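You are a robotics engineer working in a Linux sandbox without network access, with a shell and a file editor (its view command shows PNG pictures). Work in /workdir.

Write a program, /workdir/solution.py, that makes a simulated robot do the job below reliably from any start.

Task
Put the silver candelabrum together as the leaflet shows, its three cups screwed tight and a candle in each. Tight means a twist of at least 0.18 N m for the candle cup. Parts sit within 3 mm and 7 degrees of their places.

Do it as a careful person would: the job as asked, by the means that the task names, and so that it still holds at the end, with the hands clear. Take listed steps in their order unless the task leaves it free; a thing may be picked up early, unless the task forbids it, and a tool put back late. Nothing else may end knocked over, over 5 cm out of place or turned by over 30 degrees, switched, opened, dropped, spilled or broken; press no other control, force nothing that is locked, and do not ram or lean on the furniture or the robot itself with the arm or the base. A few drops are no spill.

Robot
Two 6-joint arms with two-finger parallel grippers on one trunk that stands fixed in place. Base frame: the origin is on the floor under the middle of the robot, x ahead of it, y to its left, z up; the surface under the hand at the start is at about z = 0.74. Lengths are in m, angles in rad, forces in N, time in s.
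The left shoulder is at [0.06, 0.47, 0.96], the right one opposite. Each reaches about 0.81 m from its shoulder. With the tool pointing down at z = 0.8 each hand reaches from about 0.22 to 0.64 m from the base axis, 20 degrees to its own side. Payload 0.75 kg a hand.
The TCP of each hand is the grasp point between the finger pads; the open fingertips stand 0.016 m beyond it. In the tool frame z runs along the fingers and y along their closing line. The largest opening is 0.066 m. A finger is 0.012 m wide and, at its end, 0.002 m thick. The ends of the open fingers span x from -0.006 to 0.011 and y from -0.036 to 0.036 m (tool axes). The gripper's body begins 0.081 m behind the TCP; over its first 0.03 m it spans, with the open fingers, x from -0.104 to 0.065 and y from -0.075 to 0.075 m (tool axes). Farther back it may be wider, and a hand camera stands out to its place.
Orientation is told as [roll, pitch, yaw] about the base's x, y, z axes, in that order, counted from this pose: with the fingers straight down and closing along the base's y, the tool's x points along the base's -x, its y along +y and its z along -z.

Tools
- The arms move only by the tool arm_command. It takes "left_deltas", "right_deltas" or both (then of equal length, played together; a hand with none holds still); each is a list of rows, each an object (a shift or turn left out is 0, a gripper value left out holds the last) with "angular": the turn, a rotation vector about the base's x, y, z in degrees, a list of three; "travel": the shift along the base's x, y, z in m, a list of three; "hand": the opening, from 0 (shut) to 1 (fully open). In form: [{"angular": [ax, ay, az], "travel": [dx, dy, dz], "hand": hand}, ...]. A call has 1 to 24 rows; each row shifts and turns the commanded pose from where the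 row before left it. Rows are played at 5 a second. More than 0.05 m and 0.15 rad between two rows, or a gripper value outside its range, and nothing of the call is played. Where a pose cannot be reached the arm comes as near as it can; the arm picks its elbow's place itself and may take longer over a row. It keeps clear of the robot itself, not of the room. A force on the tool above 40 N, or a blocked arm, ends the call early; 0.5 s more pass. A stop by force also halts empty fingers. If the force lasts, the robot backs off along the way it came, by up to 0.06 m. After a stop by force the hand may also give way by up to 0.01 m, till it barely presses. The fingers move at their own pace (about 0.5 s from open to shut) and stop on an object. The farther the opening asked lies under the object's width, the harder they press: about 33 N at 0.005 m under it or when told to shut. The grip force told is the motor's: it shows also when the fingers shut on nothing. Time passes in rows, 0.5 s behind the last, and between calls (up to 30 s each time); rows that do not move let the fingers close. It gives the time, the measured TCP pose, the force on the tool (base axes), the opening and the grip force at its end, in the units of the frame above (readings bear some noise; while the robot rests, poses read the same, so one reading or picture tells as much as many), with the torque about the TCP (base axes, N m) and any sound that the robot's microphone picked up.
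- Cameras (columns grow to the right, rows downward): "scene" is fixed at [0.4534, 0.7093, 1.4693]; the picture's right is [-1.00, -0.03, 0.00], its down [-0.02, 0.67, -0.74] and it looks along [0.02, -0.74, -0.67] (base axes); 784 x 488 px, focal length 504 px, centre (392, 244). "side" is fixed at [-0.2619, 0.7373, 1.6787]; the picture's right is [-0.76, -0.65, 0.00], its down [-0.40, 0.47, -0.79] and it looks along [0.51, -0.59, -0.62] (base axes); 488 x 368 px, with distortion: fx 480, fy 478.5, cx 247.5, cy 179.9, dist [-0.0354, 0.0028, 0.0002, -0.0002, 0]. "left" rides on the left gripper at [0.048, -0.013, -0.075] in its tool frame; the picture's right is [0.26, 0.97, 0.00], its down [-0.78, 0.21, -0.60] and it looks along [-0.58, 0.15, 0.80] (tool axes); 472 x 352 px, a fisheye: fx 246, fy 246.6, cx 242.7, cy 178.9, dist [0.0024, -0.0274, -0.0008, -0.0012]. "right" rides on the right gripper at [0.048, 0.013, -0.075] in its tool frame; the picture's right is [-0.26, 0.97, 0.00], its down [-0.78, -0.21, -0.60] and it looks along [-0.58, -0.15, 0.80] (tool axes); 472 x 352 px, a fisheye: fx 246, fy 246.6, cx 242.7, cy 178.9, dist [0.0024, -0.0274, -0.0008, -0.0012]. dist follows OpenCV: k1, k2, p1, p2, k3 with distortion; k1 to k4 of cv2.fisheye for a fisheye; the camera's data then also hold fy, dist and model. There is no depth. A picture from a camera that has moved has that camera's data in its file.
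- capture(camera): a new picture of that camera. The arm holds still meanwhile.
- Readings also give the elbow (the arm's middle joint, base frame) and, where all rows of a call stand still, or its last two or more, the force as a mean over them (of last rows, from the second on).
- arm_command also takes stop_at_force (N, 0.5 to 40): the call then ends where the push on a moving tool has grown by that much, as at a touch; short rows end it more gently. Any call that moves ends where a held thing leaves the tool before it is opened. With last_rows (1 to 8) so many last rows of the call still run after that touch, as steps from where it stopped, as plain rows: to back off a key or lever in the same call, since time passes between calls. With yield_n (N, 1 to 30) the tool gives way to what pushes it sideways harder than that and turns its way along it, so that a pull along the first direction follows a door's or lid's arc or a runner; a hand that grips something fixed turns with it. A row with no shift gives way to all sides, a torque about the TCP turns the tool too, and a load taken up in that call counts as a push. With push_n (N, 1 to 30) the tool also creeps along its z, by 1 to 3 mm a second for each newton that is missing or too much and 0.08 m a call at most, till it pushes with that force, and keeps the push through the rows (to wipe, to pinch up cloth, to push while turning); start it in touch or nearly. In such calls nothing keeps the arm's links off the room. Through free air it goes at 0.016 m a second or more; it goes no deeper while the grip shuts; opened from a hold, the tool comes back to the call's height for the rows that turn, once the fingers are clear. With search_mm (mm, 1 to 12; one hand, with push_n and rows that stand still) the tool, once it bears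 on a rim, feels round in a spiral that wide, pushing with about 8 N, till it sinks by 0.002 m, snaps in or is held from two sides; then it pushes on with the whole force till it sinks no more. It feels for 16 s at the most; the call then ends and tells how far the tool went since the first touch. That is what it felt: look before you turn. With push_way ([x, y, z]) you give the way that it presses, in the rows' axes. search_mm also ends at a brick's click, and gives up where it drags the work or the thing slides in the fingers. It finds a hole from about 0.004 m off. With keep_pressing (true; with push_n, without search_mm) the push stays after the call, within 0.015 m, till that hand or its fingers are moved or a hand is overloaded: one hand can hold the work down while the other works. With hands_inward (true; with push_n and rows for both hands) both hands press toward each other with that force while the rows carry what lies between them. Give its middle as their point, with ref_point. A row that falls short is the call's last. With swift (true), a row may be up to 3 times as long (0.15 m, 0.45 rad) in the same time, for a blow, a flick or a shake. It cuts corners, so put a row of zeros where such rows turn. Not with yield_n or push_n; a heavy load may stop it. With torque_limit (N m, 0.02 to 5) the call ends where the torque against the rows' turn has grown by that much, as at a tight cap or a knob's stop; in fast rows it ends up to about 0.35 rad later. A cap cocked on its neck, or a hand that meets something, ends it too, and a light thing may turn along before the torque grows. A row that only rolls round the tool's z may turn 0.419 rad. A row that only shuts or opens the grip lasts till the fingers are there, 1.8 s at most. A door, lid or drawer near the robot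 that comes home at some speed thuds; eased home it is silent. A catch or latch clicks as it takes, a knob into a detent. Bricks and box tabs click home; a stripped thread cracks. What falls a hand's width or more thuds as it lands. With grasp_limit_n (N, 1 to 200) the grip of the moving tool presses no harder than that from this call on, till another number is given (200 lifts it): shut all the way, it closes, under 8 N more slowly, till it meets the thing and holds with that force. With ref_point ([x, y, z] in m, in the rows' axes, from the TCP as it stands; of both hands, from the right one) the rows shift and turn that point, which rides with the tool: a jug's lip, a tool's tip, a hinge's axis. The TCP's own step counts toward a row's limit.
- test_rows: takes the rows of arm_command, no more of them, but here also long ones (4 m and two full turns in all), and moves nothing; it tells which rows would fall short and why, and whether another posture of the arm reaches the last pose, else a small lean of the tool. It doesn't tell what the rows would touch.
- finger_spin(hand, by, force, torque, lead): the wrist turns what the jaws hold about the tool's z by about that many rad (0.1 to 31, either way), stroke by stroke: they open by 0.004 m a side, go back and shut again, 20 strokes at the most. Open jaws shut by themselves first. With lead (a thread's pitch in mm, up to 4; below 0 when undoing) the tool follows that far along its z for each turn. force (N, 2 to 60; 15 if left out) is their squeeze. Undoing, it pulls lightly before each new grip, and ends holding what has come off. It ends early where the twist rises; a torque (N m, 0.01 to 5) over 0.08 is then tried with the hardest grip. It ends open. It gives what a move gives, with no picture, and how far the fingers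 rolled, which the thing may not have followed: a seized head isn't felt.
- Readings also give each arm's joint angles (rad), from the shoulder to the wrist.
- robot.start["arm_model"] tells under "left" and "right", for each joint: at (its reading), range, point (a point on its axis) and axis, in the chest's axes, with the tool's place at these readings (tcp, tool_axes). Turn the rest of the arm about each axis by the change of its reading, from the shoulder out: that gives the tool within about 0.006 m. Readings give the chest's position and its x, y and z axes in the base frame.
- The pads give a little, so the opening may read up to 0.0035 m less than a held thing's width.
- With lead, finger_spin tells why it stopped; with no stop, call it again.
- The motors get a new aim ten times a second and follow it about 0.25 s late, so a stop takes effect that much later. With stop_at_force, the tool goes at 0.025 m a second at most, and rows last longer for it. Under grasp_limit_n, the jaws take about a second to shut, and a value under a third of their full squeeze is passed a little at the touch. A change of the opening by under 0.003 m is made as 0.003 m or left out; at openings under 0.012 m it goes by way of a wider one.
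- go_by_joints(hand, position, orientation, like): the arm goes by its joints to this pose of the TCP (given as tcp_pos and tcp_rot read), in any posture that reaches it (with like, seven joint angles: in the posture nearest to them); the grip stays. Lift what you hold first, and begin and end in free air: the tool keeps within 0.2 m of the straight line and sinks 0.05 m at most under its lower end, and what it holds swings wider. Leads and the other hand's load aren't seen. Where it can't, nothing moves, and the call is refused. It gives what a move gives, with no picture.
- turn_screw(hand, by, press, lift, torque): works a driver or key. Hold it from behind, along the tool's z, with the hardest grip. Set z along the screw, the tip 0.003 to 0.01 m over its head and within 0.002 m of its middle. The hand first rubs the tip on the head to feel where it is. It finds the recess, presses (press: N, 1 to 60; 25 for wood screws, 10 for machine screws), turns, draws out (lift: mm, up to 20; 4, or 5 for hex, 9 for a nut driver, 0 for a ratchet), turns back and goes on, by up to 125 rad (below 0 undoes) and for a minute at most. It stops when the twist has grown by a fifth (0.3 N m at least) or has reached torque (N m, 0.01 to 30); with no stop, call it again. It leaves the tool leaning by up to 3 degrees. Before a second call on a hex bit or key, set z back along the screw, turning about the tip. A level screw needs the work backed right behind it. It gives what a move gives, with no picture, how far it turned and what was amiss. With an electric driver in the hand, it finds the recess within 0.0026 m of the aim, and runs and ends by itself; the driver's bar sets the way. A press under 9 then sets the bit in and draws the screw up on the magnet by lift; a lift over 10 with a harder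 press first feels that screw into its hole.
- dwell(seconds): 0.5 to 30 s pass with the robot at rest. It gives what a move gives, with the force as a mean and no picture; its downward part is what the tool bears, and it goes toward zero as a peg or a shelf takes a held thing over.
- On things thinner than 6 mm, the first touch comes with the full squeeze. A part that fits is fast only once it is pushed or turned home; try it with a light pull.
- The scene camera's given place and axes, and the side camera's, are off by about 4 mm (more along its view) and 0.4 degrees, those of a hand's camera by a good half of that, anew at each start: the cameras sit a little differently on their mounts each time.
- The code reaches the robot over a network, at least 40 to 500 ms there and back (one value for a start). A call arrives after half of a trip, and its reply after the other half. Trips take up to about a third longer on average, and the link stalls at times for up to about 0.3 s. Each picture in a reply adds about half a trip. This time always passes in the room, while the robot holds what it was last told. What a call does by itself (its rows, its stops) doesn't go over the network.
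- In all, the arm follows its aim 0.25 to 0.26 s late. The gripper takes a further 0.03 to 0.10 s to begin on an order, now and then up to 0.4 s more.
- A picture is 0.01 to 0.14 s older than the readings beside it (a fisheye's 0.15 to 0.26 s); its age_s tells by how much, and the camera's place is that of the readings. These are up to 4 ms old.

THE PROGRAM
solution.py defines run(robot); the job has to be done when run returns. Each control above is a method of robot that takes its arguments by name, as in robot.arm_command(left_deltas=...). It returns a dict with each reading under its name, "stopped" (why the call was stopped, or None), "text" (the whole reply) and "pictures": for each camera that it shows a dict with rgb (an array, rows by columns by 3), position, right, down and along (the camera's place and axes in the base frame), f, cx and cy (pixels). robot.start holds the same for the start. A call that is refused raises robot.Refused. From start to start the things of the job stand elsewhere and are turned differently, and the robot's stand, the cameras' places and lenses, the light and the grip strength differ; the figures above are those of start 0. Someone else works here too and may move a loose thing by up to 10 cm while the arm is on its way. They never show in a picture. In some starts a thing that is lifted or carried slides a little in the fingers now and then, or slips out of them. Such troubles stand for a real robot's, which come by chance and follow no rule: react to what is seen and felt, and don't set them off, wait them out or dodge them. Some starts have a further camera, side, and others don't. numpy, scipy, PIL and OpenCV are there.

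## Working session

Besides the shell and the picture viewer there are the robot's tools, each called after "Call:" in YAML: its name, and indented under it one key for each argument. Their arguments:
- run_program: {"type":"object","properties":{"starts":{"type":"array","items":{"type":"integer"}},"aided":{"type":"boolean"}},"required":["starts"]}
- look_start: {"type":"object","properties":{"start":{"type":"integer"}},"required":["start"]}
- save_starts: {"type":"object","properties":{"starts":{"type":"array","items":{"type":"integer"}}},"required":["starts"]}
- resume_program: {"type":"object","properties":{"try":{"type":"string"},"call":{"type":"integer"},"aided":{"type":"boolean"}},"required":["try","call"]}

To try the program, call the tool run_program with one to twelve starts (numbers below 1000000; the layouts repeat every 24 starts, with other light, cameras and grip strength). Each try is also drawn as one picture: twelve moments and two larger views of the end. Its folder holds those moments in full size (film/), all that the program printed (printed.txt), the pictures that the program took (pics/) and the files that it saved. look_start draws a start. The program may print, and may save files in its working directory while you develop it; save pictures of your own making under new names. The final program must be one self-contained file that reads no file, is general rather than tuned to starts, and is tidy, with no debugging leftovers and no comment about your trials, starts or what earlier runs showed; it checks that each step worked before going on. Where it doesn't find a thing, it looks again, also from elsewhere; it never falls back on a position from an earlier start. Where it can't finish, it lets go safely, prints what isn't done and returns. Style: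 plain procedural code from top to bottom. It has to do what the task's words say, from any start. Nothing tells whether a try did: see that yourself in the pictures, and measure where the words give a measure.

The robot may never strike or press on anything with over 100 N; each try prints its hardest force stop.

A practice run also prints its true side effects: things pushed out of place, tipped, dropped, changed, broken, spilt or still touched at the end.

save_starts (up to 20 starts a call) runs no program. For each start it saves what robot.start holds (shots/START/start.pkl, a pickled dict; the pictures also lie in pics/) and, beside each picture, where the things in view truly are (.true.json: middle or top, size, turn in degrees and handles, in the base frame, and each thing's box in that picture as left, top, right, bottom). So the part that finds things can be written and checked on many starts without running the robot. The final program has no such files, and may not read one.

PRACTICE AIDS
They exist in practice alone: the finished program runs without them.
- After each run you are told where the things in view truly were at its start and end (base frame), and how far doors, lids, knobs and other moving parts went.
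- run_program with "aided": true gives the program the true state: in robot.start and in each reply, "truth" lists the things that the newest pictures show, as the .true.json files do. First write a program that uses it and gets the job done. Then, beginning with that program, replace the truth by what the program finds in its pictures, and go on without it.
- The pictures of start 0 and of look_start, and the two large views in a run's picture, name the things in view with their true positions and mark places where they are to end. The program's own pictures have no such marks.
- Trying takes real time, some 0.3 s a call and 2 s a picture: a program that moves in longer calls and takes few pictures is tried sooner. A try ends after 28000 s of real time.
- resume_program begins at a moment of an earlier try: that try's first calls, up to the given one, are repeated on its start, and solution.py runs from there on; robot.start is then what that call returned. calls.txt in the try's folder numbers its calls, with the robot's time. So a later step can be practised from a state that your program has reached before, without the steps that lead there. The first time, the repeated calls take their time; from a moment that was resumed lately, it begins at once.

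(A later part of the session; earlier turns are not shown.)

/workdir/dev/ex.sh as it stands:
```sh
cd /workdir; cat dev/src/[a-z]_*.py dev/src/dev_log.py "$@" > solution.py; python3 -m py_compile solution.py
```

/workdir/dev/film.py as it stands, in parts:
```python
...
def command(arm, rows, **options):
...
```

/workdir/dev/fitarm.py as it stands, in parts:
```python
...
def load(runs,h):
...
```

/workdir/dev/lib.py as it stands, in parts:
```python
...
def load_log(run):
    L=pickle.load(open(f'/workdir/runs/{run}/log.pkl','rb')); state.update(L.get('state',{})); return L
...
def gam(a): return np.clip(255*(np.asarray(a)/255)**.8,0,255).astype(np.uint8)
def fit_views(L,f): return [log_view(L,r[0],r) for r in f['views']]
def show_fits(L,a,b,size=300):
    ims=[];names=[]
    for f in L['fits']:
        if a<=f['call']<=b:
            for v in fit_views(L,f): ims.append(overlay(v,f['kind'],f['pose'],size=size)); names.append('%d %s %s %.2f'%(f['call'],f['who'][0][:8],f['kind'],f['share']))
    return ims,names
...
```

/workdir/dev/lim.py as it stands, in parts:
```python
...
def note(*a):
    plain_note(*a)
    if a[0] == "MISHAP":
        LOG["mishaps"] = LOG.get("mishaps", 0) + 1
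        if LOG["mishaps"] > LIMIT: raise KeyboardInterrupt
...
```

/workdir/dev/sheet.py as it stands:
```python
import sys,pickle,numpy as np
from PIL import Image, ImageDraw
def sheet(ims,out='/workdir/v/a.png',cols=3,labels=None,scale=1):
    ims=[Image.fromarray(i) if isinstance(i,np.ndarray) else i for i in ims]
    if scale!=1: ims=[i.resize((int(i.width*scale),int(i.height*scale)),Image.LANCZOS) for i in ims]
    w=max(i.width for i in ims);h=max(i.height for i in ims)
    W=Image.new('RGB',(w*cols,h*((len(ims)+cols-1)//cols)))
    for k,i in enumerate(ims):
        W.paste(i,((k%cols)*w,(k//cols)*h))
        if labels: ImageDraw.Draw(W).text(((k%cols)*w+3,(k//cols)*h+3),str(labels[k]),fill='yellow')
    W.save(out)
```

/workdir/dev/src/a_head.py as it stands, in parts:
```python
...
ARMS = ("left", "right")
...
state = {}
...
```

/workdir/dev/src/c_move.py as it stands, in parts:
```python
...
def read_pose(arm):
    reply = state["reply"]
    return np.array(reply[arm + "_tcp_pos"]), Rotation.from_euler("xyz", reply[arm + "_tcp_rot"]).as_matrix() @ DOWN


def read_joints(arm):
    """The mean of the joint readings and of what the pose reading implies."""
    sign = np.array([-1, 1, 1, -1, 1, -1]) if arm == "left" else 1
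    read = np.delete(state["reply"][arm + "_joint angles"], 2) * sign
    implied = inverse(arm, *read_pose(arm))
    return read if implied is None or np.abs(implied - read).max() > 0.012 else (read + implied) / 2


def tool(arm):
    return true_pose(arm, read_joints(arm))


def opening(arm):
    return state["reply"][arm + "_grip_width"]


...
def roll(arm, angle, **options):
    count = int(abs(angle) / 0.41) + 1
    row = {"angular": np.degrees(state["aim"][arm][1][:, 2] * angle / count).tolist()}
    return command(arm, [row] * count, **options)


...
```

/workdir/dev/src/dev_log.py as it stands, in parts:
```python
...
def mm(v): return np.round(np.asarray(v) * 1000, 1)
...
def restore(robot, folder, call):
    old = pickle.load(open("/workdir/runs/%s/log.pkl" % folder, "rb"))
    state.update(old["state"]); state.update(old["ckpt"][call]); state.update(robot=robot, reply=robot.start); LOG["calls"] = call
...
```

Call:
run_program:
  starts: [49,51,52,53]

```text
start 49: the program ran to its end; ended at 2040 s after 1077 calls; force stops 0; side effects: none; picture: runs/026_start49/film.png
truly, at the start (base frame, m): candelabrum foot middle [0.502, 0.232, 0.822], turned 96.0 degrees; reel collar middle [0.526, 0.356, 0.748], turned 86.0 degrees; fluted stem middle [0.342, 0.415, 0.764], turned -21.0 degrees; gilt knop middle [0.445, 0.375, 0.749], turned 27.0 degrees; silver branch middle [0.566, 0.329, 0.753], turned 98.0 degrees; plain riser middle [0.383, 0.166, 0.753], turned -152.0 degrees; drip pan middle [0.415, -0.071, 0.745], turned 73.0 degrees; gilt nozzle middle [0.372, 0.317, 0.751], turned -159.0 degrees; red candle middle [0.267, -0.236, 0.779], turned 90.0 degrees; drip pan middle [0.268, -0.168, 0.745], turned -149.0 degrees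; gilt nozzle middle [0.527, -0.202, 0.751], turned -163.0 degrees; red candle middle [0.287, 0.086, 0.779], turned -108.0 degrees; drip pan middle [0.431, 0.059, 0.745], turned 63.0 degrees; gilt nozzle middle [0.389, -0.153, 0.751], turned 101.0 degrees; red candle middle [0.388, -0.206, 0.779], turned 14.0 degrees; candle cup middle [0.276, 0.2, 0.758], turned 146.0 degrees
truly, at the end (base frame, m): candelabrum foot middle [0.345, -0.039, 0.822], turned 86.0 degrees; reel collar middle [0.345, -0.039, 0.774], turned -16.0 degrees; fluted stem middle [0.345, -0.039, 0.806], turned 86.0 degrees; gilt knop middle [0.345, -0.039, 0.839], turned -109.0 degrees; silver branch middle [0.346, -0.039, 0.856], turned -105.0 degrees; plain riser middle [0.345, -0.039, 0.879], turned -83.0 degrees; drip pan middle [0.346, -0.039, 0.897], turned -139.0 degrees; gilt nozzle middle [0.37, 0.058, 0.903], turned 22.0 degrees; red candle middle [0.321, -0.136, 0.924], turned 151.0 degrees; drip pan middle [0.371, 0.057, 0.875], turned 92.0 degrees; gilt nozzle middle [0.344, -0.039, 0.925], turned -177.0 degrees; red candle middle [0.37, 0.058, 0.924], turned 163.0 degrees; drip pan middle [0.321, -0.135, 0.875], turned -102.0 degrees; gilt nozzle middle [0.321, -0.136, 0.903], turned 56.0 degrees; red candle middle [0.344, -0.039, 0.946], turned -136.0 degrees; candle cup middle [0.371, 0.058, 0.89], turned -151.0 degrees
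Starting over: the foot isn't at the building site

start 51: the program ran to its end; ended at 755 s after 342 calls; force stops 0; side effects: cand foot is still touched; picture: runs/026_start51/film.png
truly, at the start (base frame, m): candelabrum foot middle [0.442, 0.041, 0.822], turned 8.0 degrees; reel collar middle [0.611, 0.033, 0.748], turned 125.0 degrees; fluted stem middle [0.335, 0.156, 0.764], turned -141.0 degrees; gilt knop middle [0.328, 0.011, 0.749], turned -47.0 degrees; silver branch middle [0.589, 0.224, 0.753], turned -113.0 degrees; plain riser middle [0.342, 0.418, 0.753], turned -151.0 degrees; drip pan middle [0.537, -0.403, 0.745], turned -121.0 degrees; gilt nozzle middle [0.44, -0.076, 0.751], turned 4.0 degrees; red candle middle [0.591, -0.138, 0.779], turned 60.0 degrees; drip pan middle [0.488, -0.237, 0.745], turned -88.0 degrees; gilt nozzle middle [0.412, -0.16, 0.751], turned -152.0 degrees; red candle middle [0.619, -0.026, 0.779], turned 26.0 degrees; drip pan middle [0.357, -0.418, 0.745], turned -134.0 degrees; gilt nozzle middle [0.58, -0.196, 0.751], turned -92.0 degrees; red candle middle [0.392, -0.335, 0.779], turned -50.0 degrees; candle cup middle [0.648, -0.098, 0.758], turned 134.0 degrees
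truly, at the end (base frame, m): candelabrum foot middle [0.443, 0.041, 0.822], turned 8.0 degrees; reel collar middle [0.611, 0.033, 0.748], turned 125.0 degrees; fluted stem middle [0.335, 0.156, 0.764], turned -141.0 degrees; gilt knop middle [0.328, 0.011, 0.749], turned -47.0 degrees; silver branch middle [0.589, 0.224, 0.753], turned -113.0 degrees; plain riser middle [0.342, 0.418, 0.753], turned -151.0 degrees; drip pan middle [0.51, -0.491, 0.745], turned -121.0 degrees; gilt nozzle middle [0.453, -0.476, 0.751], turned 35.0 degrees; red candle middle [0.591, -0.138, 0.779], turned 60.0 degrees; drip pan middle [0.488, -0.237, 0.745], turned -88.0 degrees; gilt nozzle middle [0.412, -0.16, 0.751], turned -152.0 degrees; red candle middle [0.619, -0.026, 0.779], turned 26.0 degrees; drip pan middle [0.357, -0.418, 0.745], turned -134.0 degrees; gilt nozzle middle [0.58, -0.196, 0.751], turned -92.0 degrees; red candle middle [0.392, -0.335, 0.779], turned -50.0 degrees; candle cup middle [0.648, -0.098, 0.758], turned 134.0 degrees
Starting over: the fingers didn't get the foot
Starting over: the fingers didn't get the foot
Starting over: the fingers didn't get the foot
Starting over: the fingers didn't get the foot
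CRASH

start 52: the program ran to its end; ended at 1626 s after 921 calls; force stops 0; side effects: none; picture: runs/026_start52/film.png
truly, at the start (base frame, m): candelabrum foot middle [0.504, 0.018, 0.822], turned 175.0 degrees; reel collar middle [0.648, 0.166, 0.748], turned 100.0 degrees; fluted stem middle [0.527, 0.436, 0.764], turned 163.0 degrees; gilt knop middle [0.302, 0.153, 0.749], turned 149.0 degrees; silver branch middle [0.49, 0.276, 0.753], turned 26.0 degrees; plain riser middle [0.307, 0.426, 0.753], turned -65.0 degrees; drip pan middle [0.293, -0.177, 0.745], turned -73.0 degrees; gilt nozzle middle [0.483, -0.245, 0.751], turned 82.0 degrees; red candle middle [0.512, -0.118, 0.779], turned -7.0 degrees; drip pan middle [0.384, 0.045, 0.745], turned 17.0 degrees; gilt nozzle middle [0.653, -0.367, 0.751], turned 76.0 degrees; red candle middle [0.335, -0.077, 0.779], turned -170.0 degrees; drip pan middle [0.318, -0.271, 0.745], turned 58.0 degrees; gilt nozzle middle [0.461, -0.138, 0.751], turned -92.0 degrees; red candle middle [0.419, -0.193, 0.779], turned -72.0 degrees; candle cup middle [0.416, -0.329, 0.758], turned 71.0 degrees
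truly, at the end (base frame, m): candelabrum foot middle [0.367, -0.065, 0.822], turned 153.0 degrees; reel collar middle [0.367, -0.065, 0.774], turned 67.0 degrees; fluted stem middle [0.368, -0.065, 0.806], turned -133.0 degrees; gilt knop middle [0.367, -0.064, 0.839], turned -97.0 degrees; silver branch middle [0.368, -0.065, 0.856], turned -38.0 degrees; plain riser middle [0.368, -0.065, 0.879], turned 119.0 degrees; drip pan middle [0.368, -0.065, 0.897], turned -173.0 degrees; gilt nozzle middle [0.447, -0.126, 0.903], turned -128.0 degrees; red candle middle [0.367, -0.066, 0.946], turned -112.0 degrees; drip pan middle [0.289, -0.004, 0.875], turned 142.0 degrees; gilt nozzle middle [0.367, -0.065, 0.925], turned 136.0 degrees; red candle middle [0.447, -0.126, 0.924], turned -96.0 degrees; drip pan middle [0.447, -0.125, 0.875], turned -40.0 degrees; gilt nozzle middle [0.289, -0.004, 0.903], turned -18.0 degrees; red candle middle [0.289, -0.004, 0.924], turned -161.0 degrees; candle cup middle [0.367, -0.065, 0.912], turned -175.0 degrees

start 53: the program ran to its end; ended at 1187 s after 527 calls; force stops 0; side effects: none; picture: runs/026_start53/film.png
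truly, at the start (base frame, m): candelabrum foot middle [0.493, 0.053, 0.822], turned 87.0 degrees; reel collar middle [0.582, 0.169, 0.748], turned -36.0 degrees; fluted stem middle [0.61, 0.072, 0.764], turned -1.0 degrees; gilt knop middle [0.503, 0.218, 0.749], turned 179.0 degrees; silver branch middle [0.52, 0.319, 0.753], turned -157.0 degrees; plain riser middle [0.357, 0.096, 0.753], turned 8.0 degrees; drip pan middle [0.338, -0.2, 0.745], turned 100.0 degrees; gilt nozzle middle [0.41, -0.164, 0.751], turned -81.0 degrees; red candle middle [0.378, -0.055, 0.779], turned -8.0 degrees; drip pan middle [0.482, -0.239, 0.745], turned -97.0 degrees; gilt nozzle middle [0.312, 0.036, 0.751], turned 51.0 degrees; red candle middle [0.382, -0.009, 0.779], turned 26.0 degrees; drip pan middle [0.567, -0.122, 0.745], turned 31.0 degrees; gilt nozzle middle [0.678, -0.191, 0.751], turned 178.0 degrees; red candle middle [0.758, -0.219, 0.779], turned 47.0 degrees; candle cup middle [0.444, -0.068, 0.758], turned 20.0 degrees
truly, at the end (base frame, m): candelabrum foot middle [0.367, -0.066, 0.822], turned 95.0 degrees; reel collar middle [0.367, -0.066, 0.774], turned -137.0 degrees; fluted stem middle [0.367, -0.066, 0.806], turned -14.0 degrees; gilt knop middle [0.368, -0.066, 0.839], turned 44.0 degrees; silver branch middle [0.367, -0.066, 0.856], turned 143.0 degrees; plain riser middle [0.376, 0.04, 0.753], turned -39.0 degrees; drip pan middle [0.338, -0.2, 0.745], turned 100.0 degrees; gilt nozzle middle [0.41, -0.164, 0.751], turned -81.0 degrees; red candle middle [0.52, -0.532, 0.779], turned -23.0 degrees; drip pan middle [0.482, -0.239, 0.745], turned -97.0 degrees; gilt nozzle middle [0.312, 0.036, 0.751], turned 51.0 degrees; red candle middle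 [0.418, -0.319, 0.779], turned -169.0 degrees; drip pan middle [0.567, -0.122, 0.745], turned 31.0 degrees; gilt nozzle middle [0.678, -0.191, 0.751], turned 178.0 degrees; red candle middle [0.758, -0.219, 0.779], turned 47.0 degrees; candle cup middle [0.507, -0.361, 0.758], turned 169.0 degrees
Starting over: the fingers didn't get the foot
Starting over: the fingers didn't get the foot
Starting over: the fingers didn't get the foot
Starting over: the riser isn't where it was
CRASH
```

```bash
cd /workdir; head -40 /tmp/mon.txt; tail -22 /tmp/mon.txt; pkill -f 'seq 120'; for r in 51 53; do echo == $r; grep -v "^ *File\|^    [a-z~^]" runs/026_start$r/out.txt | grep -v "slid [0-9]\|CKPT" | cut -c1-130 | head -90; done
```

```text
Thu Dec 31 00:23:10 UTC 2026
  PID %CPU     ELAPSED COMMAND
 3518  0.2    06:50:41 [kdamond.0]
    1  0.1    14:40:06 /process_api --firecracker-init --addr 0.0.0.0:2024 --max-ws-buffer-size 32768 --block-local-conn
 6135  0.0    01:50:22 [kworker/1:0-events_freezable]
   41  0.0    14:40:06 [kcompactd0]
ls: cannot access 'runs/026*': No such file or directory
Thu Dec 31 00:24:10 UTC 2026
  PID %CPU     ELAPSED COMMAND
runs/026_start49
runs/026_start51
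runs/026_start52
runs/026_start53
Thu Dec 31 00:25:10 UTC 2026
  PID %CPU     ELAPSED COMMAND
runs/026_start49
runs/026_start51
runs/026_start52
runs/026_start53
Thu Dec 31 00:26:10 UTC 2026
  PID %CPU     ELAPSED COMMAND
runs/026_start49
runs/026_start51
runs/026_start52
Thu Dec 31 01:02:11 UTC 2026
  PID %CPU     ELAPSED COMMAND
 3518  0.2    07:29:42 [kdamond.0]
    1  0.2    15:19:07 /process_api --firecracker-init --addr 0.0.0.0:2024 --max-ws-buffer-size 32768 --block-local-conn
runs/026_start49
runs/026_start51
runs/026_start52
runs/026_start53
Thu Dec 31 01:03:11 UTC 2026
  PID %CPU     ELAPSED COMMAND
 3518  0.2    07:30:42 [kdamond.0]
    1  0.2    15:20:07 /process_api --firecracker-init --addr 0.0.0.0:2024 --max-ws-buffer-size 32768 --block-local-conn
 7222  0.0       39:36 [kworker/0:1-events]
runs/026_start49
runs/026_start51
runs/026_start52
runs/026_start53
== 51
 139.5   76 calibrate 1540 [0.5 0.8 1.5] 0.59
 139.5   76 calibrate 2207 [0.4 0.6 1. ] 0.65
 139.5   76 calibrate 3366 [0.4 0.7 1.1] 0.67
 139.5   76 calibrate 3470 [0.4 0.7 1.1] 0.68
 139.5   76 found [('cup', [646.3, -103.1], 1.0, 0.85), ('riser', [342.3, 414.3], 1.0, 0.87), ('cup', [584.0, -276.5], 1.0, 0.85),
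 139.5   76 site [400. -70. 740.] 119.99999999999999 right
 139.5   76 take nozzle [438.6 -81.  739.6] right ('full', 20) 0.2
 174.8   78    there [ 0.1  1.3 -0. ] 0.93
 179.3   81    down [-0.5 -0.3 -0.6]
 181.2   82    gripped 0.0383 33.1
 183.3   83 set down nozzle [ 450. -480.  740.]
 187.4   85    hold [-0.4  0.  -0.6] -0.2 0.49
 192.1   88    down [-0.9  0.6 -1.4]
 196.6   91 take foot [440.7  36.4 740. ] right ('slide',) 1.6
 202.3   93    there [-0.2  2.  -0. ] 0.36
 213.4  101    down [-0.2 -0.3 -1.9]
 214.7  102    gripped 0.0029 32.8
 214.7  102 MISHAP Traceback (most recent call last):
RuntimeError: the fingers didn't get the foot

 352.6  176 found [('cup', [646.0, -103.1], 1.0, 0.85), ('collar', [609.7, 28.6], 1.0, 0.83), ('riser', [342.3, 414.2], 1.0, 0.87)
 352.6  176 site [400. -70. 740.] 119.99999999999999 right
 352.6  176 take foot [440.1  36.5 740. ] right ('slide',) 1.6
 388.1  178    there [ 0.6  3.1 -0. ] 0.36
 393.9  181    down [-0.3 -0.   1.4]
 395.2  182    gripped 0.0023 32.7
 395.2  182 MISHAP Traceback (most recent call last):
RuntimeError: the fingers didn't get the foot

 533.3  256 found [('cup', [646.1, -102.9], 1.0, 0.87), ('cup', [584.0, -276.6], 1.0, 0.88), ('collar', [609.6, 28.4], 1.0, 0.83),
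 533.3  256 site [400. -70. 740.] 119.99999999999999 right
 533.3  256 take foot [440.1  36.5 740. ] right ('slide',) 1.6
 566.3  258    there [ 0.1  2.9 -0. ] 0.4
 572.4  261    down [ 0.2 -0.4 -0.3]
 573.8  262    gripped 0.0023 32.9
 573.8  262 MISHAP Traceback (most recent call last):
RuntimeError: the fingers didn't get the foot

 712.0  336 found [('cup', [646.1, -103.1], 1.0, 0.84), ('cup', [584.0, -276.6], 1.0, 0.83), ('riser', [342.4, 414.2], 1.0, 0.86),
 712.0  336 site [400. -70. 740.] 119.99999999999999 right
 712.0  336 take foot [440.6  36.9 740. ] right ('slide',) 1.6
 747.5  338    there [0.2 2.2 0. ] 0.36
 753.5  341    down [ 0.5 -0.5  1.1]
 754.8  342    gripped 0.0026 33.4
 754.8  342 MISHAP Traceback (most recent call last):
RuntimeError: the fingers didn't get the foot

 754.8  342 Traceback (most recent call last):
RuntimeError: the fingers didn't get the foot

During handling of the above exception, another exception occurred:

Traceback (most recent call last):
KeyboardInterrupt

 754.8  342 END [] set() cpu 145
== 53
 147.6   76 calibrate 1421 [0.7 1.3 2.3] 0.43
 147.6   76 calibrate 2256 [0.6 1.  1.7] 0.48
 147.6   76 calibrate 3300 [0.6 1.1 1.8] 0.5
 147.6   76 calibrate 3341 [0.6 1.  1.7] 0.5
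 147.6   76 found [('knop', [501.5, 209.9], 1.0, 0.91), ('collar', [580.4, 160.3], 1.0, 0.86), ('cup', [440.2, -75.8], 1.0, 0.81),
 147.6   76 site [360. -80. 740.] 315.0 right
 147.6   76 take cup [440.2 -75.8 740.1] right ('full', 20) 0.4
 184.2   79    there [-0.5  0.1 -0. ] 0.83
 191.6   84    down [-0.7 -0.1  2.8]
 193.0   85    gripped 0.032 28.8
 195.2   86 set down cup [ 500. -370.  740.]
 204.2   89    hold [ 0.   0.2 -0.1] -0.3 0.63
 209.8   92    down [-0.4 -0.1 -0.8]
 214.5   95 take candle [374.4 -61.7 740.5] right ('full', 20) 0.3
 227.2   98    there [-0.3  0.2  0. ] 0.67
 234.4  103    down [-0.2  0.1 -0.3]
 236.4  104    gripped 0.0195 12.1
 239.0  105 set down candle [ 510. -540.  740.]
 243.7  107    hold [ 0.1  0.  -0.6] 0.6 0.62
 249.7  111    down [-0.1 -0.1 -1.3]
 254.7  114 take candle [378.  -15.7 740.4] right ('full', 45) 0.2
 264.3  116    there [-0.2  0.8 -0. ] 0.87
 270.2  119    down [ 0.4  0.5 -1. ]
 272.2  120    gripped 0.0192 13.8
 274.9  121 set down candle [ 410. -330.  740.]
 284.9  124    hold [-0.5  0.3  2.3] -3.8 0.44
 290.0  127    down [ 1.7 -0.2  1. ]
 295.3  130 take foot [490.4  44.5 740. ] left ('slide',) 1.7
 308.7  134    there [ 5.1 -0.1  0.1] 0.45
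 316.1  138    down [-0.5  0.  -0.8]
 317.5  139    gripped 0.0022 29.1
 317.5  139 MISHAP Traceback (most recent call last):
RuntimeError: the fingers didn't get the foot

 464.9  214 found [('knop', [501.3, 209.7], 1.0, 0.8), ('cup', [527.1, -461.4], 1.0, 0.79), ('collar', [580.3, 160.0], 1.0, 0.73),
 464.9  214 site [360. -80. 740.] 315.0 right
 464.9  214 take foot [490.3  45.  740. ] left ('slide',) 1.7
 500.1  217    there [ 1.5  0.5 -0. ] 0.52
 506.6  220    down [ 0.3 -0.7  1.2]
 507.9  221    gripped 0.0026 29.1
 507.9  221 MISHAP Traceback (most recent call last):
RuntimeError: the fingers didn't get the foot

 655.5  296 found [('knop', [501.4, 209.5], 1.0, 0.83), ('collar', [580.4, 159.9], 1.0, 0.76), ('cup', [499.8, -369.7], 1.0, 0.78)
 655.5  296 site [360. -80. 740.] 315.0 right
 655.5  296 take foot [490.   45.2 740. ] left ('slide',) 1.7
 692.7  299    there [ 3.7  0.2 -0. ] 0.47
 699.9  303    down [ 0.3 -0.3  0.1]
 701.3  304    gripped 0.0026 29.0
 701.3  304 MISHAP Traceback (most recent call last):
RuntimeError: the fingers didn't get the foot

 849.4  379 found [('knop', [501.3, 209.6], 1.0, 0.81), ('cup', [499.9, -369.6], 1.0, 0.77), ('riser', [354.2, 88.9], 1.0, 0.82), 
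 849.4  379 site [360. -80. 740.] 315.0 right
 849.4  379 take foot [490.1  45.1 740. ] left ('slide',) 1.7
 887.1  382    there [1.4 0.7 0. ] 0.52
 893.9  385    down [-0.2  0.1 -1.3]
 895.3  386    gripped 0.0035 28.9
 902.5  388    slid [ 7.9  8.  -5.4] [-0.2, 14.3, 0.7]
 916.4  395    foot [3.5 6.8 0.9] [-2.8  0.3  0.9] 0.59
 916.4  395 take collar [580.1 159.9 740.3] left ('full', 35) 0.6
 932.7  397    there [0.5 0.5 0. ] 0.93
 937.9  400    down [0.2 0.3 0.8]
 939.4  401    gripped 0.0358 29.0
 957.6  409    hold [ 0.6  0.5 -0.5] 0.1 0.67
 957.6  409    sight (-2, 4) rod [-0.2 -0.7 -0. ] 0.48
 967.0  416    down [ 0.7 -0.6  0.7]
 969.7  417    feel 0.0 [-0.7  1.1 -6.8]
 985.2  426    seated [-0.2  0.5  0.7] 0.82
 989.0  427 take stem [607.1  63.  739.9] left ('full', 35) 1.5
 993.1  429    there [ 0.3 -0.2  0.2] 0.55
 998.3  432    down [ 0.2  0.7 -0.5]
1000.2  433    gripped 0.0381 28.6
1014.0  440    hold [ 1.7  0.1 -1. ] 0.3 0.36
1014.0  440    sight (-3, 3) rod [0.  1.4 1. ] 0.5
1018.8  443    down [ 0.3  0.2 -1.4]
1021.2  444    feel 0.0 [-0.6  1.  -9.1]
1036.9  453    seated [ 0.5 -0.5  0.5] 0.7
1040.0  454 take knop [501.3 209.6 740. ] left ('full', 35) 0.6
1045.0  456    there [ 0.5  1.5 -0.1] 0.72
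1053.5  462    down [-0.4  0.3  0.1]
1054.9  463    gripped 0.032 29.0
1073.9  471    hold [-0.2  0.1 -0.6] -0.1 0.6
1073.9  471    sight (-2, 4) rod [-0.2 -0.4  0.6] 0.55
1083.5  478    down [-1.1  0.6 -0.8]
1085.9  479    feel 0.0 [-0.3 -0.6 -7.3]
1096.9  486    seated [ 0.6 -0.9 -0. ] 0.76
1099.5  487 take branch [520.3 309.3 753. ] left ('faces', -90, 35, 90) 3.8
1104.8  489    there [-0.   0.3 -0.9] 0.3
1113.5  496    down [ 0.2 -1.1  1.4]
```

```bash
cd /workdir; free -m; grep -o "('pan', [^)]*)" runs/026_start51/out.txt | tr '\n' ' '; echo; cat > dev/brief.sh <<'E'
#!/bin/bash
# brief.sh RUN [width]: the log without the routine lines
grep -v "^ *File\|^    [a-z~^r]\|^ *[~^]\|^$" /workdir/runs/$1/out.txt | grep -v "slid -\?[0-9]\|CKPT\|calibrate" | cut -c1-${2:-120}
E
bash dev/brief.sh 026_start53 | tail -28;  bash dev/brief.sh 026_start49 | grep -B14 -A3 MISHAP; grep -h "snug\|stroke False" runs/026_start49/out.txt runs/026_start52/out.txt | cut -c1-100
```

```text
               total        used        free      shared  buff/cache   available
Mem:            3984         319        3676          13         215        3665
Swap:              0           0           0
('pan', [353.5, -422.1], 1.0, 0.51) ('pan', [485.5, -241.8], 1.0, 0.49) ('pan', [533.5, -409.4], 1.0, 0.46) ('pan', [353.3, -422.0], 1.0, 0.52) ('pan', [506.2, -496.2], 1.0, 0.49) ('pan', [485.4, -241.7], 1.0, 0.47) ('pan', [353.9, -422.3], 1.0, 0.52) ('pan', [506.4, -496.3], 1.0, 0.49) ('pan', [485.6, -242.0], 1.0, 0.46) ('pan', [353.4, -422.2], 1.0, 0.51) ('pan', [506.1, -496.2], 1.0, 0.49) ('pan', [485.2, -242.1], 1.0, 0.43) 
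1045.0  456    there [ 0.5  1.5 -0.1] 0.72
1053.5  462    down [-0.4  0.3  0.1]
1054.9  463    gripped 0.032 29.0
1073.9  471    hold [-0.2  0.1 -0.6] -0.1 0.6
1073.9  471    sight (-2, 4) rod [-0.2 -0.4  0.6] 0.55
1083.5  478    down [-1.1  0.6 -0.8]
1085.9  479    feel 0.0 [-0.3 -0.6 -7.3]
1096.9  486    seated [ 0.6 -0.9 -0. ] 0.76
1099.5  487 take branch [520.3 309.3 753. ] left ('faces', -90, 35, 90) 3.8
1104.8  489    there [-0.   0.3 -0.9] 0.3
1113.5  496    down [ 0.2 -1.1  1.4]
1115.1  497    gripped 0.0179 29.0
1141.3  506    hold [-1.2 -0.2 -0.7] -0.7 0.27
1141.3  506    sight (-2, 3) rod [-0.5  0.7  0.8] 0.56
1150.3  513    down [0.2 0.1 0.7]
1153.0  514    feel 0.0 [ 0.4 -0.4 -2.6]
1156.8  515    feel 0.0016 [  1.6   1.7 -12.8]
1181.3  525    heading [-45.  -38.1] 0.48
1181.3  525 take riser [354.2  88.9 740. ] left ('full', 35) 0.2
1186.0  527    there [-10.2  -9.5   0. ] 0.12
1186.0  527 MISHAP Traceback (most recent call last):
RuntimeError: the riser isn't where it was
1186.0  527 Traceback (most recent call last):
RuntimeError: the riser isn't where it was
During handling of the above exception, another exception occurred:
Traceback (most recent call last):
KeyboardInterrupt
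1186.0  527 END 4 set() cpu 162
 269.9  126    down [-0.8 -0.8 -1.2]
 274.3  129 take branch [561.4 326.7 753.3] left ('faces', -90, 0, -90) 0.7
 287.2  132    there [ 0.9 -0.8 -1.3] 0.33
 291.8  135    down [0.1 0.1 1.1]
 293.1  136    gripped 0.0177 32.9
 296.2  137 set down branch [580.  520.  752.5]
 298.9  139    hold [-0.1  0.1 -0.2] -0.6 0.25
 303.7  142    down [-1.8 -0.6 -1.4]
 307.9  145 take foot [498.6 230.5 740. ] left ('slide',) 1.6
 312.2  147    there [ 1.4  0.1 -0.1] 0.56
 317.9  150    down [-0.4  0.2 -0.6]
 319.3  151    gripped 0.0048 33.0
 331.3  154    slid [-0.5  6.9 -9.8] [-7.3, 10.9, 0.4]
 343.9  161    foot [ 2.3  7.6 -0.2] [ 2.7  1.1 -0.2] 0.11
 343.9  161 MISHAP Traceback (most recent call last):
RuntimeError: the foot isn't at the building site
 478.6  236 found [('cup', [564.5, 65.0], 1.0, 0.87), ('riser', [491.7, 559.5], 1.0, 0.84), ('collar', [523.2, 354.3], 1
 626.6  304 found [('knop', [441.7, 373.4], 1.0, 0.9), ('collar', [523.1, 354.5], 1.0, 0.84), ('cup', [564.6, 65.2], 1.0
1338.2  664    stroke False 2.12 -0.05 0.0316 [-0.9  1.1  0.5] [-6.6  6.5  0.1]
1340.1  666      snug 2.169 0.09 0.0316 [333.2 -35.  923.8]
1340.9  668      snug 2.234 0.19 0.0316 [333.5 -34.6 923.4]
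1343.0  669      snug 2.296 0.19 0.0316 [333.6 -34.4 923.4]
1343.9  671      snug 2.375 0.175 0.0316 [334.  -34.7 923.3]
1345.9  675      snug 2.439 0.225 0.0316 [334.5 -34.6 923.6]
1350.3  677      snug 2.512 0.23 0.0316 [334.7 -35.1 923.2]
1352.5  680      snug 2.577 0.237 0.0316 [335.1 -34.9 923.5]
1355.8  682      snug 2.651 0.175 0.0316 [334.9 -34.8 923.5]
1357.8  684      snug 2.723 0.225 0.0316 [336.5 -35.5 923.4]
1372.1  694    stroke False -2.78 0.03 0.0326 [-4.4  2.4 -2. ] [-4.4  2.4 -2. ]
1374.0  697      snug -2.73 0.22 0.0323 [334.9 -38.8 920.8]
1376.0  698      snug -2.655 0.19 0.032 [334.9 -38.8 920.3]
1376.9  699      snug -2.58 0.1 0.0316 [334.9 -38.7 920.2]
1387.1  709    stroke False -2.79 0.05 0.0333 [-3.5 -0.9  0.1] [-3.5 -0.9  0.1]
1389.0  713      snug -2.741 0.22 0.033 [336.5 -44.2 924.6]
1392.2  717      snug -2.67 0.23 0.033 [336.6 -44.  924.4]
1396.7  723      snug -2.6 0.263 0.033 [336.3 -43.6 923.9]
1403.5  725      snug -2.527 0.2 0.033 [336.5 -43.2 923.7]
1405.6  731      snug -2.464 0.272 0.0326 [336.6 -43.  923.6]
1566.7  810    stroke False 1.99 -0.38 0.0316 [-0.2  0.6 -2.6] [ 0.7  1.7 -3.7]
1567.7  816      snug 2.007 0.3 0.0316 [370.7  56.6 899.2]
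1715.8  889    stroke False 2.05 -0.37 0.0316 [-0.4 -0.3  1.4] [-0.  -0.5  1.3]
1716.7  895      snug 2.066 0.258 0.0316 [ 316.1 -137.2  904.3]
1723.3  901      snug 2.132 0.35 0.0316 [ 315.8 -136.7  904.3]
 940.5  490    stroke False 2.13 -0.17 0.0324 [ 0.2 -0.9  0.9] [-1.7 -0.2  0.5]
 942.4  492      snug 2.171 0.16 0.0324 [365.6 -63.9 925.4]
 943.2  494      snug 2.237 0.175 0.0324 [365.2 -64.  925.1]
 945.4  496      snug 2.309 0.195 0.0324 [365.4 -63.7 925.3]
 947.3  498      snug 2.378 0.22 0.0324 [365.5 -63.9 925.3]
 949.2  500      snug 2.45 0.2 0.0324 [365.4 -63.9 925.3]
 951.3  502      snug 2.518 0.225 0.0324 [365.6 -64.  925.3]
 953.3  505      snug 2.582 0.223 0.0324 [365.7 -63.9 925.3]
 956.3  510      snug 2.655 0.242 0.0324 [365.8 -63.9 925.3]
 961.9  516      snug 2.725 0.24 0.0324 [365.7 -63.5 925.3]
 968.4  522      snug 2.794 0.26 0.0324 [365.9 -63.6 925.3]
 974.8  526      snug 2.868 0.225 0.0324 [366.1 -63.1 925.6]
 987.2  533    stroke False -2.79 0.03 0.0317 [ 0.5 -0.  -1.6] [ 0.5 -0.  -1.6]
 989.1  535      snug -2.734 0.13 0.0317 [367.5 -62.9 923.2]
 989.9  538      snug -2.669 0.237 0.0317 [368.1 -62.8 923. ]
 993.0  544      snug -2.609 0.252 0.0317 [368.4 -62.6 922.9]
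 999.3  550      snug -2.541 0.252 0.0317 [368.7 -62.8 922.6]
1005.7  556      snug -2.469 0.29 0.0317 [368.8 -63.2 922.2]
1146.1  630    stroke False 2.22 -0.59 0.032 [ 0.3 -0.5  2.9] [0.5 0.6 3.6]
1147.0  631      snug 2.219 0.13 0.0317 [ 444.1 -126.8  906.3]
1147.9  637      snug 2.271 0.3 0.0317 [ 444.4 -127.4  906.2]
1297.7  719    stroke False 0.25 -0.18 0.0317 [-1.8 -0.7  0.6] [-6.3  0.1  1.9]
1298.6  721      snug 0.29 0.205 0.0317 [279.6  -1.7 904. ]
1300.5  725      snug 0.353 0.245 0.0317 [280.2  -1.3 904. ]
1304.6  731      snug 0.419 0.263 0.0317 [281.1  -0.5 903.9]
1311.0  737      snug 0.495 0.265 0.0317 [281.6  -0.3 903.4]
1325.0  744    stroke False -2.79 -0.02 0.032 [-2.4 -0.4 -0. ] [-2.4 -0.4 -0. ]
1325.8  745      snug -2.738 0.16 0.0317 [282.4  -2.9 902.1]
1326.6  749      snug -2.678 0.242 0.0317 [282.3  -3.  902.1]
1330.9  755      snug -2.614 0.298 0.0317 [282.4  -2.9 901.6]
```

```bash
cd /workdir; grep -h "heading\|seated.*\|take cup" runs/026_start52/out.txt | cut -c1-100 | sed -n 5,22p;  grep -h "heading" runs/026_start49/out.txt runs/025_start30/out.txt runs/025_start50/out.txt; cat > /tmp/a.py <<'E'
exec(open('/workdir/dev/lib.py').read())
L=load_log('026_start49')
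ims,names=show_fits(L,155,161,size=450)
ims+=[gam(v['rgb']) for f in L['fits'] if f['call']==161 for v in fit_views(L,f)]; names+=['','']
sheet(ims,labels=names,cols=4)
E
python3 /tmp/a.py; grep found runs/026_start49/out.txt | python3 -c "
import sys
for l in sys.stdin: P=eval(l[l.index('['):]); print(len(P),[(p[0],p[1],p[3]) for p in P if p[3]<0.55])"
```

```text
 528.5  271    seated [-1.   0.8  0.1] 0.53
 601.0  309    heading [-45.  -30.2] 0.48
 655.2  341    seated [-0.5  0.7  0.2] 0.71
 712.8  370    seated [-0.  -0.8  0.6] 0.44
 753.9  395    seated [ 0.6 -1.4 -3.6] 0.43
 803.5  419    seated [1.3 0.5 0.1] 0.58
 803.5  419 take cup [ 411.8 -326.8  740. ] right ('full', 0) 0.4
1017.1  562    seated [-3.3  1.4  0.1] 0.36
1026.7  568    heading [-29.3 -38.3] 0.43
1026.7  568 take cup [ 499.4 -340.1  740. ] right ('full', 0) 0.2
1159.2  643    seated [1.8 0.1 0.3] 0.66
1160.4  644 take cup [420.9 139.6 740. ] left ('full', 0) 0.2
1342.5  761    seated [-4.   1.5 -0.5] 0.61
1392.7  791    seated [ 0.3 -0.2 -0.5] 0.7
1437.3  815    seated [ 1.4 -0.  -0.7] 0.68
1479.2  841    seated [ 0.3 -0.8 -0.7] 0.89
1525.0  864    seated [ 1.6 -0.6 -0.6] 0.52
1568.7  891    seated [ 0.6 -0.9 -0.9] 0.52
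 934.8  455    heading [90.  90.2] 0.44
1428.5  743    heading [89.8 74.8] 0.44
 582.8  285    heading [120.   97.6] 0.12
 911.0  423    heading [120.  116.6] 0.47
1341.0  658    heading [116.9 112.9] 0.41
 514.7  245    heading [-45.  -43.7] 0.48
 952.8  496    heading [-43.7 -50.7] 0.44
1754.1  893    heading [-30.8 -30.8] 0.41
18 [('pan', [263.8, -170.1], 0.51), ('pan', [410.7, -72.9], 0.5), ('pan', [426.5, 58.1], 0.48), ('branch', [561.4, 326.7], 0.43)]
17 [('pan', [481.6, -328.7], 0.51), ('pan', [263.7, -170.0], 0.5), ('pan', [582.3, -368.4], 0.48), ('branch', [579.6, 521.8], 0.45)]
18 [('pan', [481.6, -328.9], 0.51), ('pan', [582.4, -368.4], 0.51), ('pan', [263.5, -169.7], 0.47), ('branch', [579.2, 522.4], 0.42)]
```

View /workdir/v/a.png

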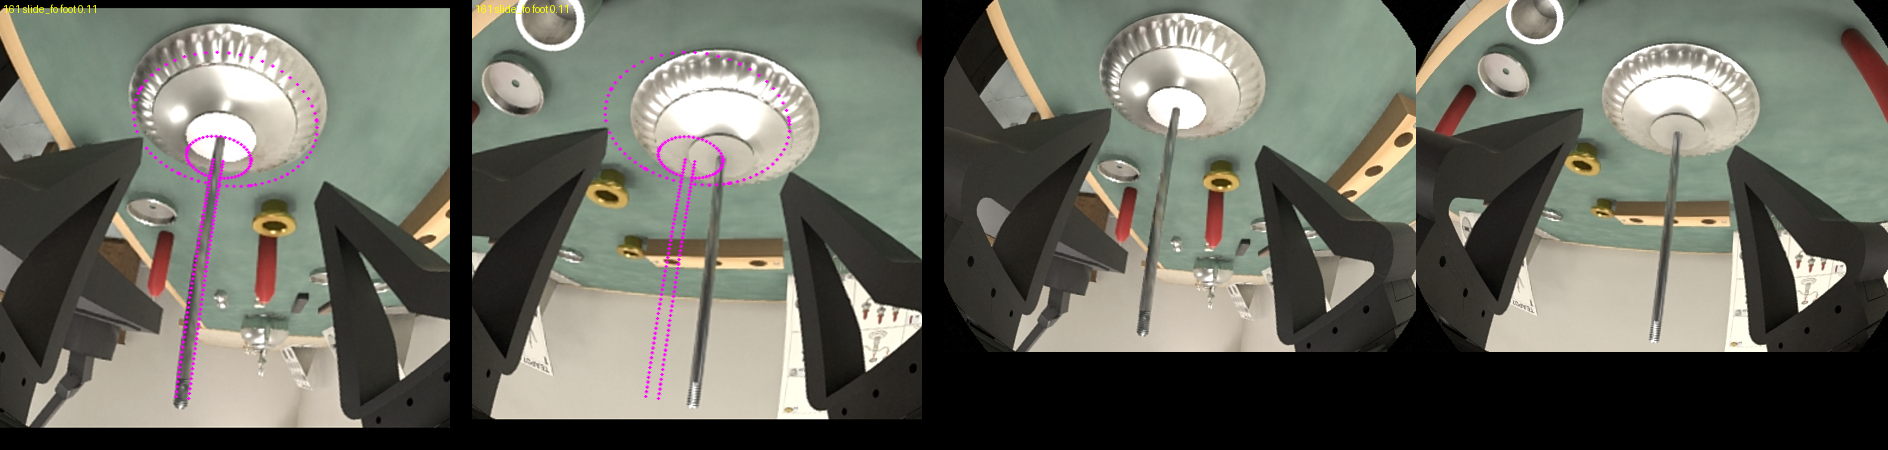

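```bash
cd /workdir; cat dev/e22.py; sed -n 486,494p runs/026_start52/calls.txt; grep -n CKPT runs/026_start52/out.txt | sed -n 8,16p; cat > dev/e23.py <<'E'
VARIANT = "A"
def truth():
    r = state["robot"].capture(camera="scene")
    T = {t["name"].split()[-1]: t for t in r["truth"]}
    return {k: (T[k]["centre"], [v for kk, v in T[k].items() if "turn" in kk]) for k in ("foot", "branch", "cup", "riser") if k in T}
def main(robot):
    L = pickle.load(open("/workdir/runs/026_start52/log.pkl", "rb")); call = max(c for c in L["ckpt"] if c < 490)
    restore(robot, "026_start52", call); arm = "right"
    for a in ARMS: state["aim"][a] = read_pose(a)
    note(truth())
    def tw(): 
        r = [state["robot"].dwell(seconds=0.5) for _ in range(6)]
        return round(float(np.mean([x[arm + "_ft_torque"][2] for x in r])), 3), np.mean([x[arm + "_contact_force"] for x in r], 0).round(1)
    if VARIANT == "A": command(arm, [{"travel": [0, 0, -0.005]}] * 2)
    note(tw())
    for k in range(11):
        roll(arm, 0.07)
        note(round(read_joints(arm)[5], 3), *tw(), opening(arm), mm(tool(arm)[0]), truth())
E
bash dev/ex.sh dev/e23.py
```

```text
def main(robot):
    restore(robot, "024_start37", 906)
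    state.pop("checked")
    look_at_branch("right")
    run_on(robot)
def run_on(robot):
    for _ in range(3):
        try:
            if _: make_safe(); look_around()
            if not state["done"]: set_up_foot()
            assemble()
            for arm in ARMS: park(arm)
            return
        except RuntimeError: note("MISHAP", traceback.format_exc())
486 928.7 s arm_command
487 930.0 s arm_command
488 933.4 s arm_command
489 934.6 s arm_command
490 940.5 s arm_command
491 941.5 s arm_command
492 942.4 s arm_command
493 943.2 s arm_command
494 944.3 s dwell
80: 483.4  243 CKPT cpu 77
94: 530.5  272 CKPT cpu 77
106: 601.0  309 CKPT cpu 80
118: 656.8  342 CKPT cpu 85
129: 712.8  370 CKPT cpu 88
140: 753.9  395 CKPT cpu 89
151: 803.5  419 CKPT cpu 92
189:1026.7  568 CKPT cpu 95
210:1160.4  644 CKPT cpu 97
```

Call:
resume_program:
  try: "026_start52"
  call: 490
  aided: true

```text
start 52: the program ran to its end; ended at 1033 s after 96 calls; force stops 0; side effects: cand cup0 is still touched; picture: runs/027_start52/film.png
truly, at the start (base frame, m): candelabrum foot middle [0.504, 0.018, 0.822], turned 175.0 degrees; reel collar middle [0.648, 0.166, 0.748], turned 100.0 degrees; fluted stem middle [0.527, 0.436, 0.764], turned 163.0 degrees; gilt knop middle [0.302, 0.153, 0.749], turned 149.0 degrees; silver branch middle [0.49, 0.276, 0.753], turned 26.0 degrees; plain riser middle [0.307, 0.426, 0.753], turned -65.0 degrees; drip pan middle [0.293, -0.177, 0.745], turned -73.0 degrees; gilt nozzle middle [0.483, -0.245, 0.751], turned 82.0 degrees; red candle middle [0.512, -0.118, 0.779], turned -7.0 degrees; drip pan middle [0.384, 0.045, 0.745], turned 17.0 degrees; gilt nozzle middle [0.653, -0.367, 0.751], turned 76.0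 degrees; red candle middle [0.335, -0.077, 0.779], turned -170.0 degrees; drip pan middle [0.318, -0.271, 0.745], turned 58.0 degrees; gilt nozzle middle [0.461, -0.138, 0.751], turned -92.0 degrees; red candle middle [0.419, -0.193, 0.779], turned -72.0 degrees; candle cup middle [0.416, -0.329, 0.758], turned 71.0 degrees
truly, at the end (base frame, m): candelabrum foot middle [0.37, -0.067, 0.822], turned 150.0 degrees; reel collar middle [0.371, -0.067, 0.774], turned 65.0 degrees; fluted stem middle [0.371, -0.067, 0.806], turned -135.0 degrees; gilt knop middle [0.37, -0.066, 0.839], turned -100.0 degrees; silver branch middle [0.371, -0.066, 0.856], turned -40.0 degrees; plain riser middle [0.371, -0.066, 0.879], turned 117.0 degrees; drip pan middle [0.371, -0.066, 0.897], turned -151.0 degrees; gilt nozzle middle [0.483, -0.245, 0.751], turned 82.0 degrees; red candle middle [0.512, -0.118, 0.779], turned -7.0 degrees; drip pan middle [0.294, -0.003, 0.875], turned 144.0 degrees; gilt nozzle middle [0.653, -0.367, 0.751], turned 76.0 degrees; red candle middle [0.503, -0.442, 0.779], turned 115.0 degrees; drip pan middle [0.448, -0.13, 0.875], turned -41.0 degrees; gilt nozzle middle [0.555, -0.534, 0.751], turned -18.0 degrees; red candle middle [0.419, -0.193, 0.779], turned -72.0 degrees; candle cup middle [0.37, -0.067, 0.912], turned -150.0 degrees
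```

```bash
cd /workdir; cat runs/027_start52/out.txt | cut -c1-330 | tr -d "'[]"
```

```text
 940.5  420 {foot: (0.37, -0.067, 0.822, ), branch: (0.371, -0.067, 0.856, ), cup: (0.37, -0.067, 0.912, ), riser: (0.37, -0.066, 0.879, )}
 941.8  427 (-0.077, array( 2.6,  3.8, 12.3))
 949.3  435 2.169 0.11 0.9 1.3 8.8 0.0324 365.6 -63.9 925.8 {foot: (0.37, -0.067, 0.822, ), branch: (0.371, -0.066, 0.856, ), cup: (0.37, -0.067, 0.912, ), riser: (0.371, -0.066, 0.879, )}
 956.9  443 2.238 0.117 -5.9 -7.9  3.5 0.0324 365.7 -64.1 925.5 {foot: (0.37, -0.067, 0.822, ), branch: (0.371, -0.066, 0.856, ), cup: (0.37, -0.067, 0.912, ), riser: (0.371, -0.066, 0.879, )}
 964.6  451 2.311 0.103 -2.3 -1.8  5.5 0.032 365.1 -63.  925.  {foot: (0.37, -0.067, 0.822, ), branch: (0.371, -0.066, 0.856, ), cup: (0.37, -0.067, 0.912, ), riser: (0.371, -0.066, 0.879, )}
 972.3  459 2.386 0.097 -1.3 -1.8  6.2 0.032 365.4 -62.9 925.3 {foot: (0.37, -0.067, 0.822, ), branch: (0.371, -0.066, 0.856, ), cup: (0.37, -0.067, 0.912, ), riser: (0.371, -0.066, 0.879, )}
 979.9  467 2.456 0.087  0.5 -0.   7.5 0.032 365.5 -62.9 925.3 {foot: (0.37, -0.067, 0.822, ), branch: (0.371, -0.066, 0.856, ), cup: (0.37, -0.067, 0.912, ), riser: (0.371, -0.066, 0.879, )}
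 987.5  475 2.521 0.127 1.6 3.1 8.7 0.032 365.7 -63.  925.2 {foot: (0.37, -0.067, 0.822, ), branch: (0.371, -0.066, 0.856, ), cup: (0.37, -0.067, 0.912, ), riser: (0.371, -0.066, 0.879, )}
 995.2  483 2.594 0.115 -4.3 -5.6  1.9 0.032 365.6 -62.9 924.9 {foot: (0.37, -0.067, 0.822, ), branch: (0.371, -0.066, 0.856, ), cup: (0.37, -0.067, 0.912, ), riser: (0.371, -0.066, 0.879, )}
1003.0  491 2.663 0.117 -4.4 -5.5  2.2 0.032 365.6 -62.7 924.8 {foot: (0.37, -0.067, 0.822, ), branch: (0.371, -0.066, 0.856, ), cup: (0.37, -0.067, 0.912, ), riser: (0.371, -0.066, 0.879, )}
1010.6  499 2.729 0.153 1.4 2.3 8.1 0.032 365.6 -62.7 924.9 {foot: (0.37, -0.067, 0.822, ), branch: (0.371, -0.066, 0.856, ), cup: (0.37, -0.067, 0.912, ), riser: (0.371, -0.066, 0.879, )}
1018.3  507 2.798 0.16 1.4 1.6 7.2 0.032 365.8 -62.9 925.1 {foot: (0.37, -0.067, 0.822, ), branch: (0.371, -0.066, 0.856, ), cup: (0.37, -0.067, 0.912, ), riser: (0.371, -0.066, 0.879, )}
1025.9  515 2.87 0.165 1.6 1.9 8.2 0.032 366.1 -63.  925.1 {foot: (0.37, -0.067, 0.822, ), branch: (0.371, -0.066, 0.856, ), cup: (0.37, -0.067, 0.912, ), riser: (0.371, -0.066, 0.879, )}
1025.9  515 END 8 set() cpu 1
```

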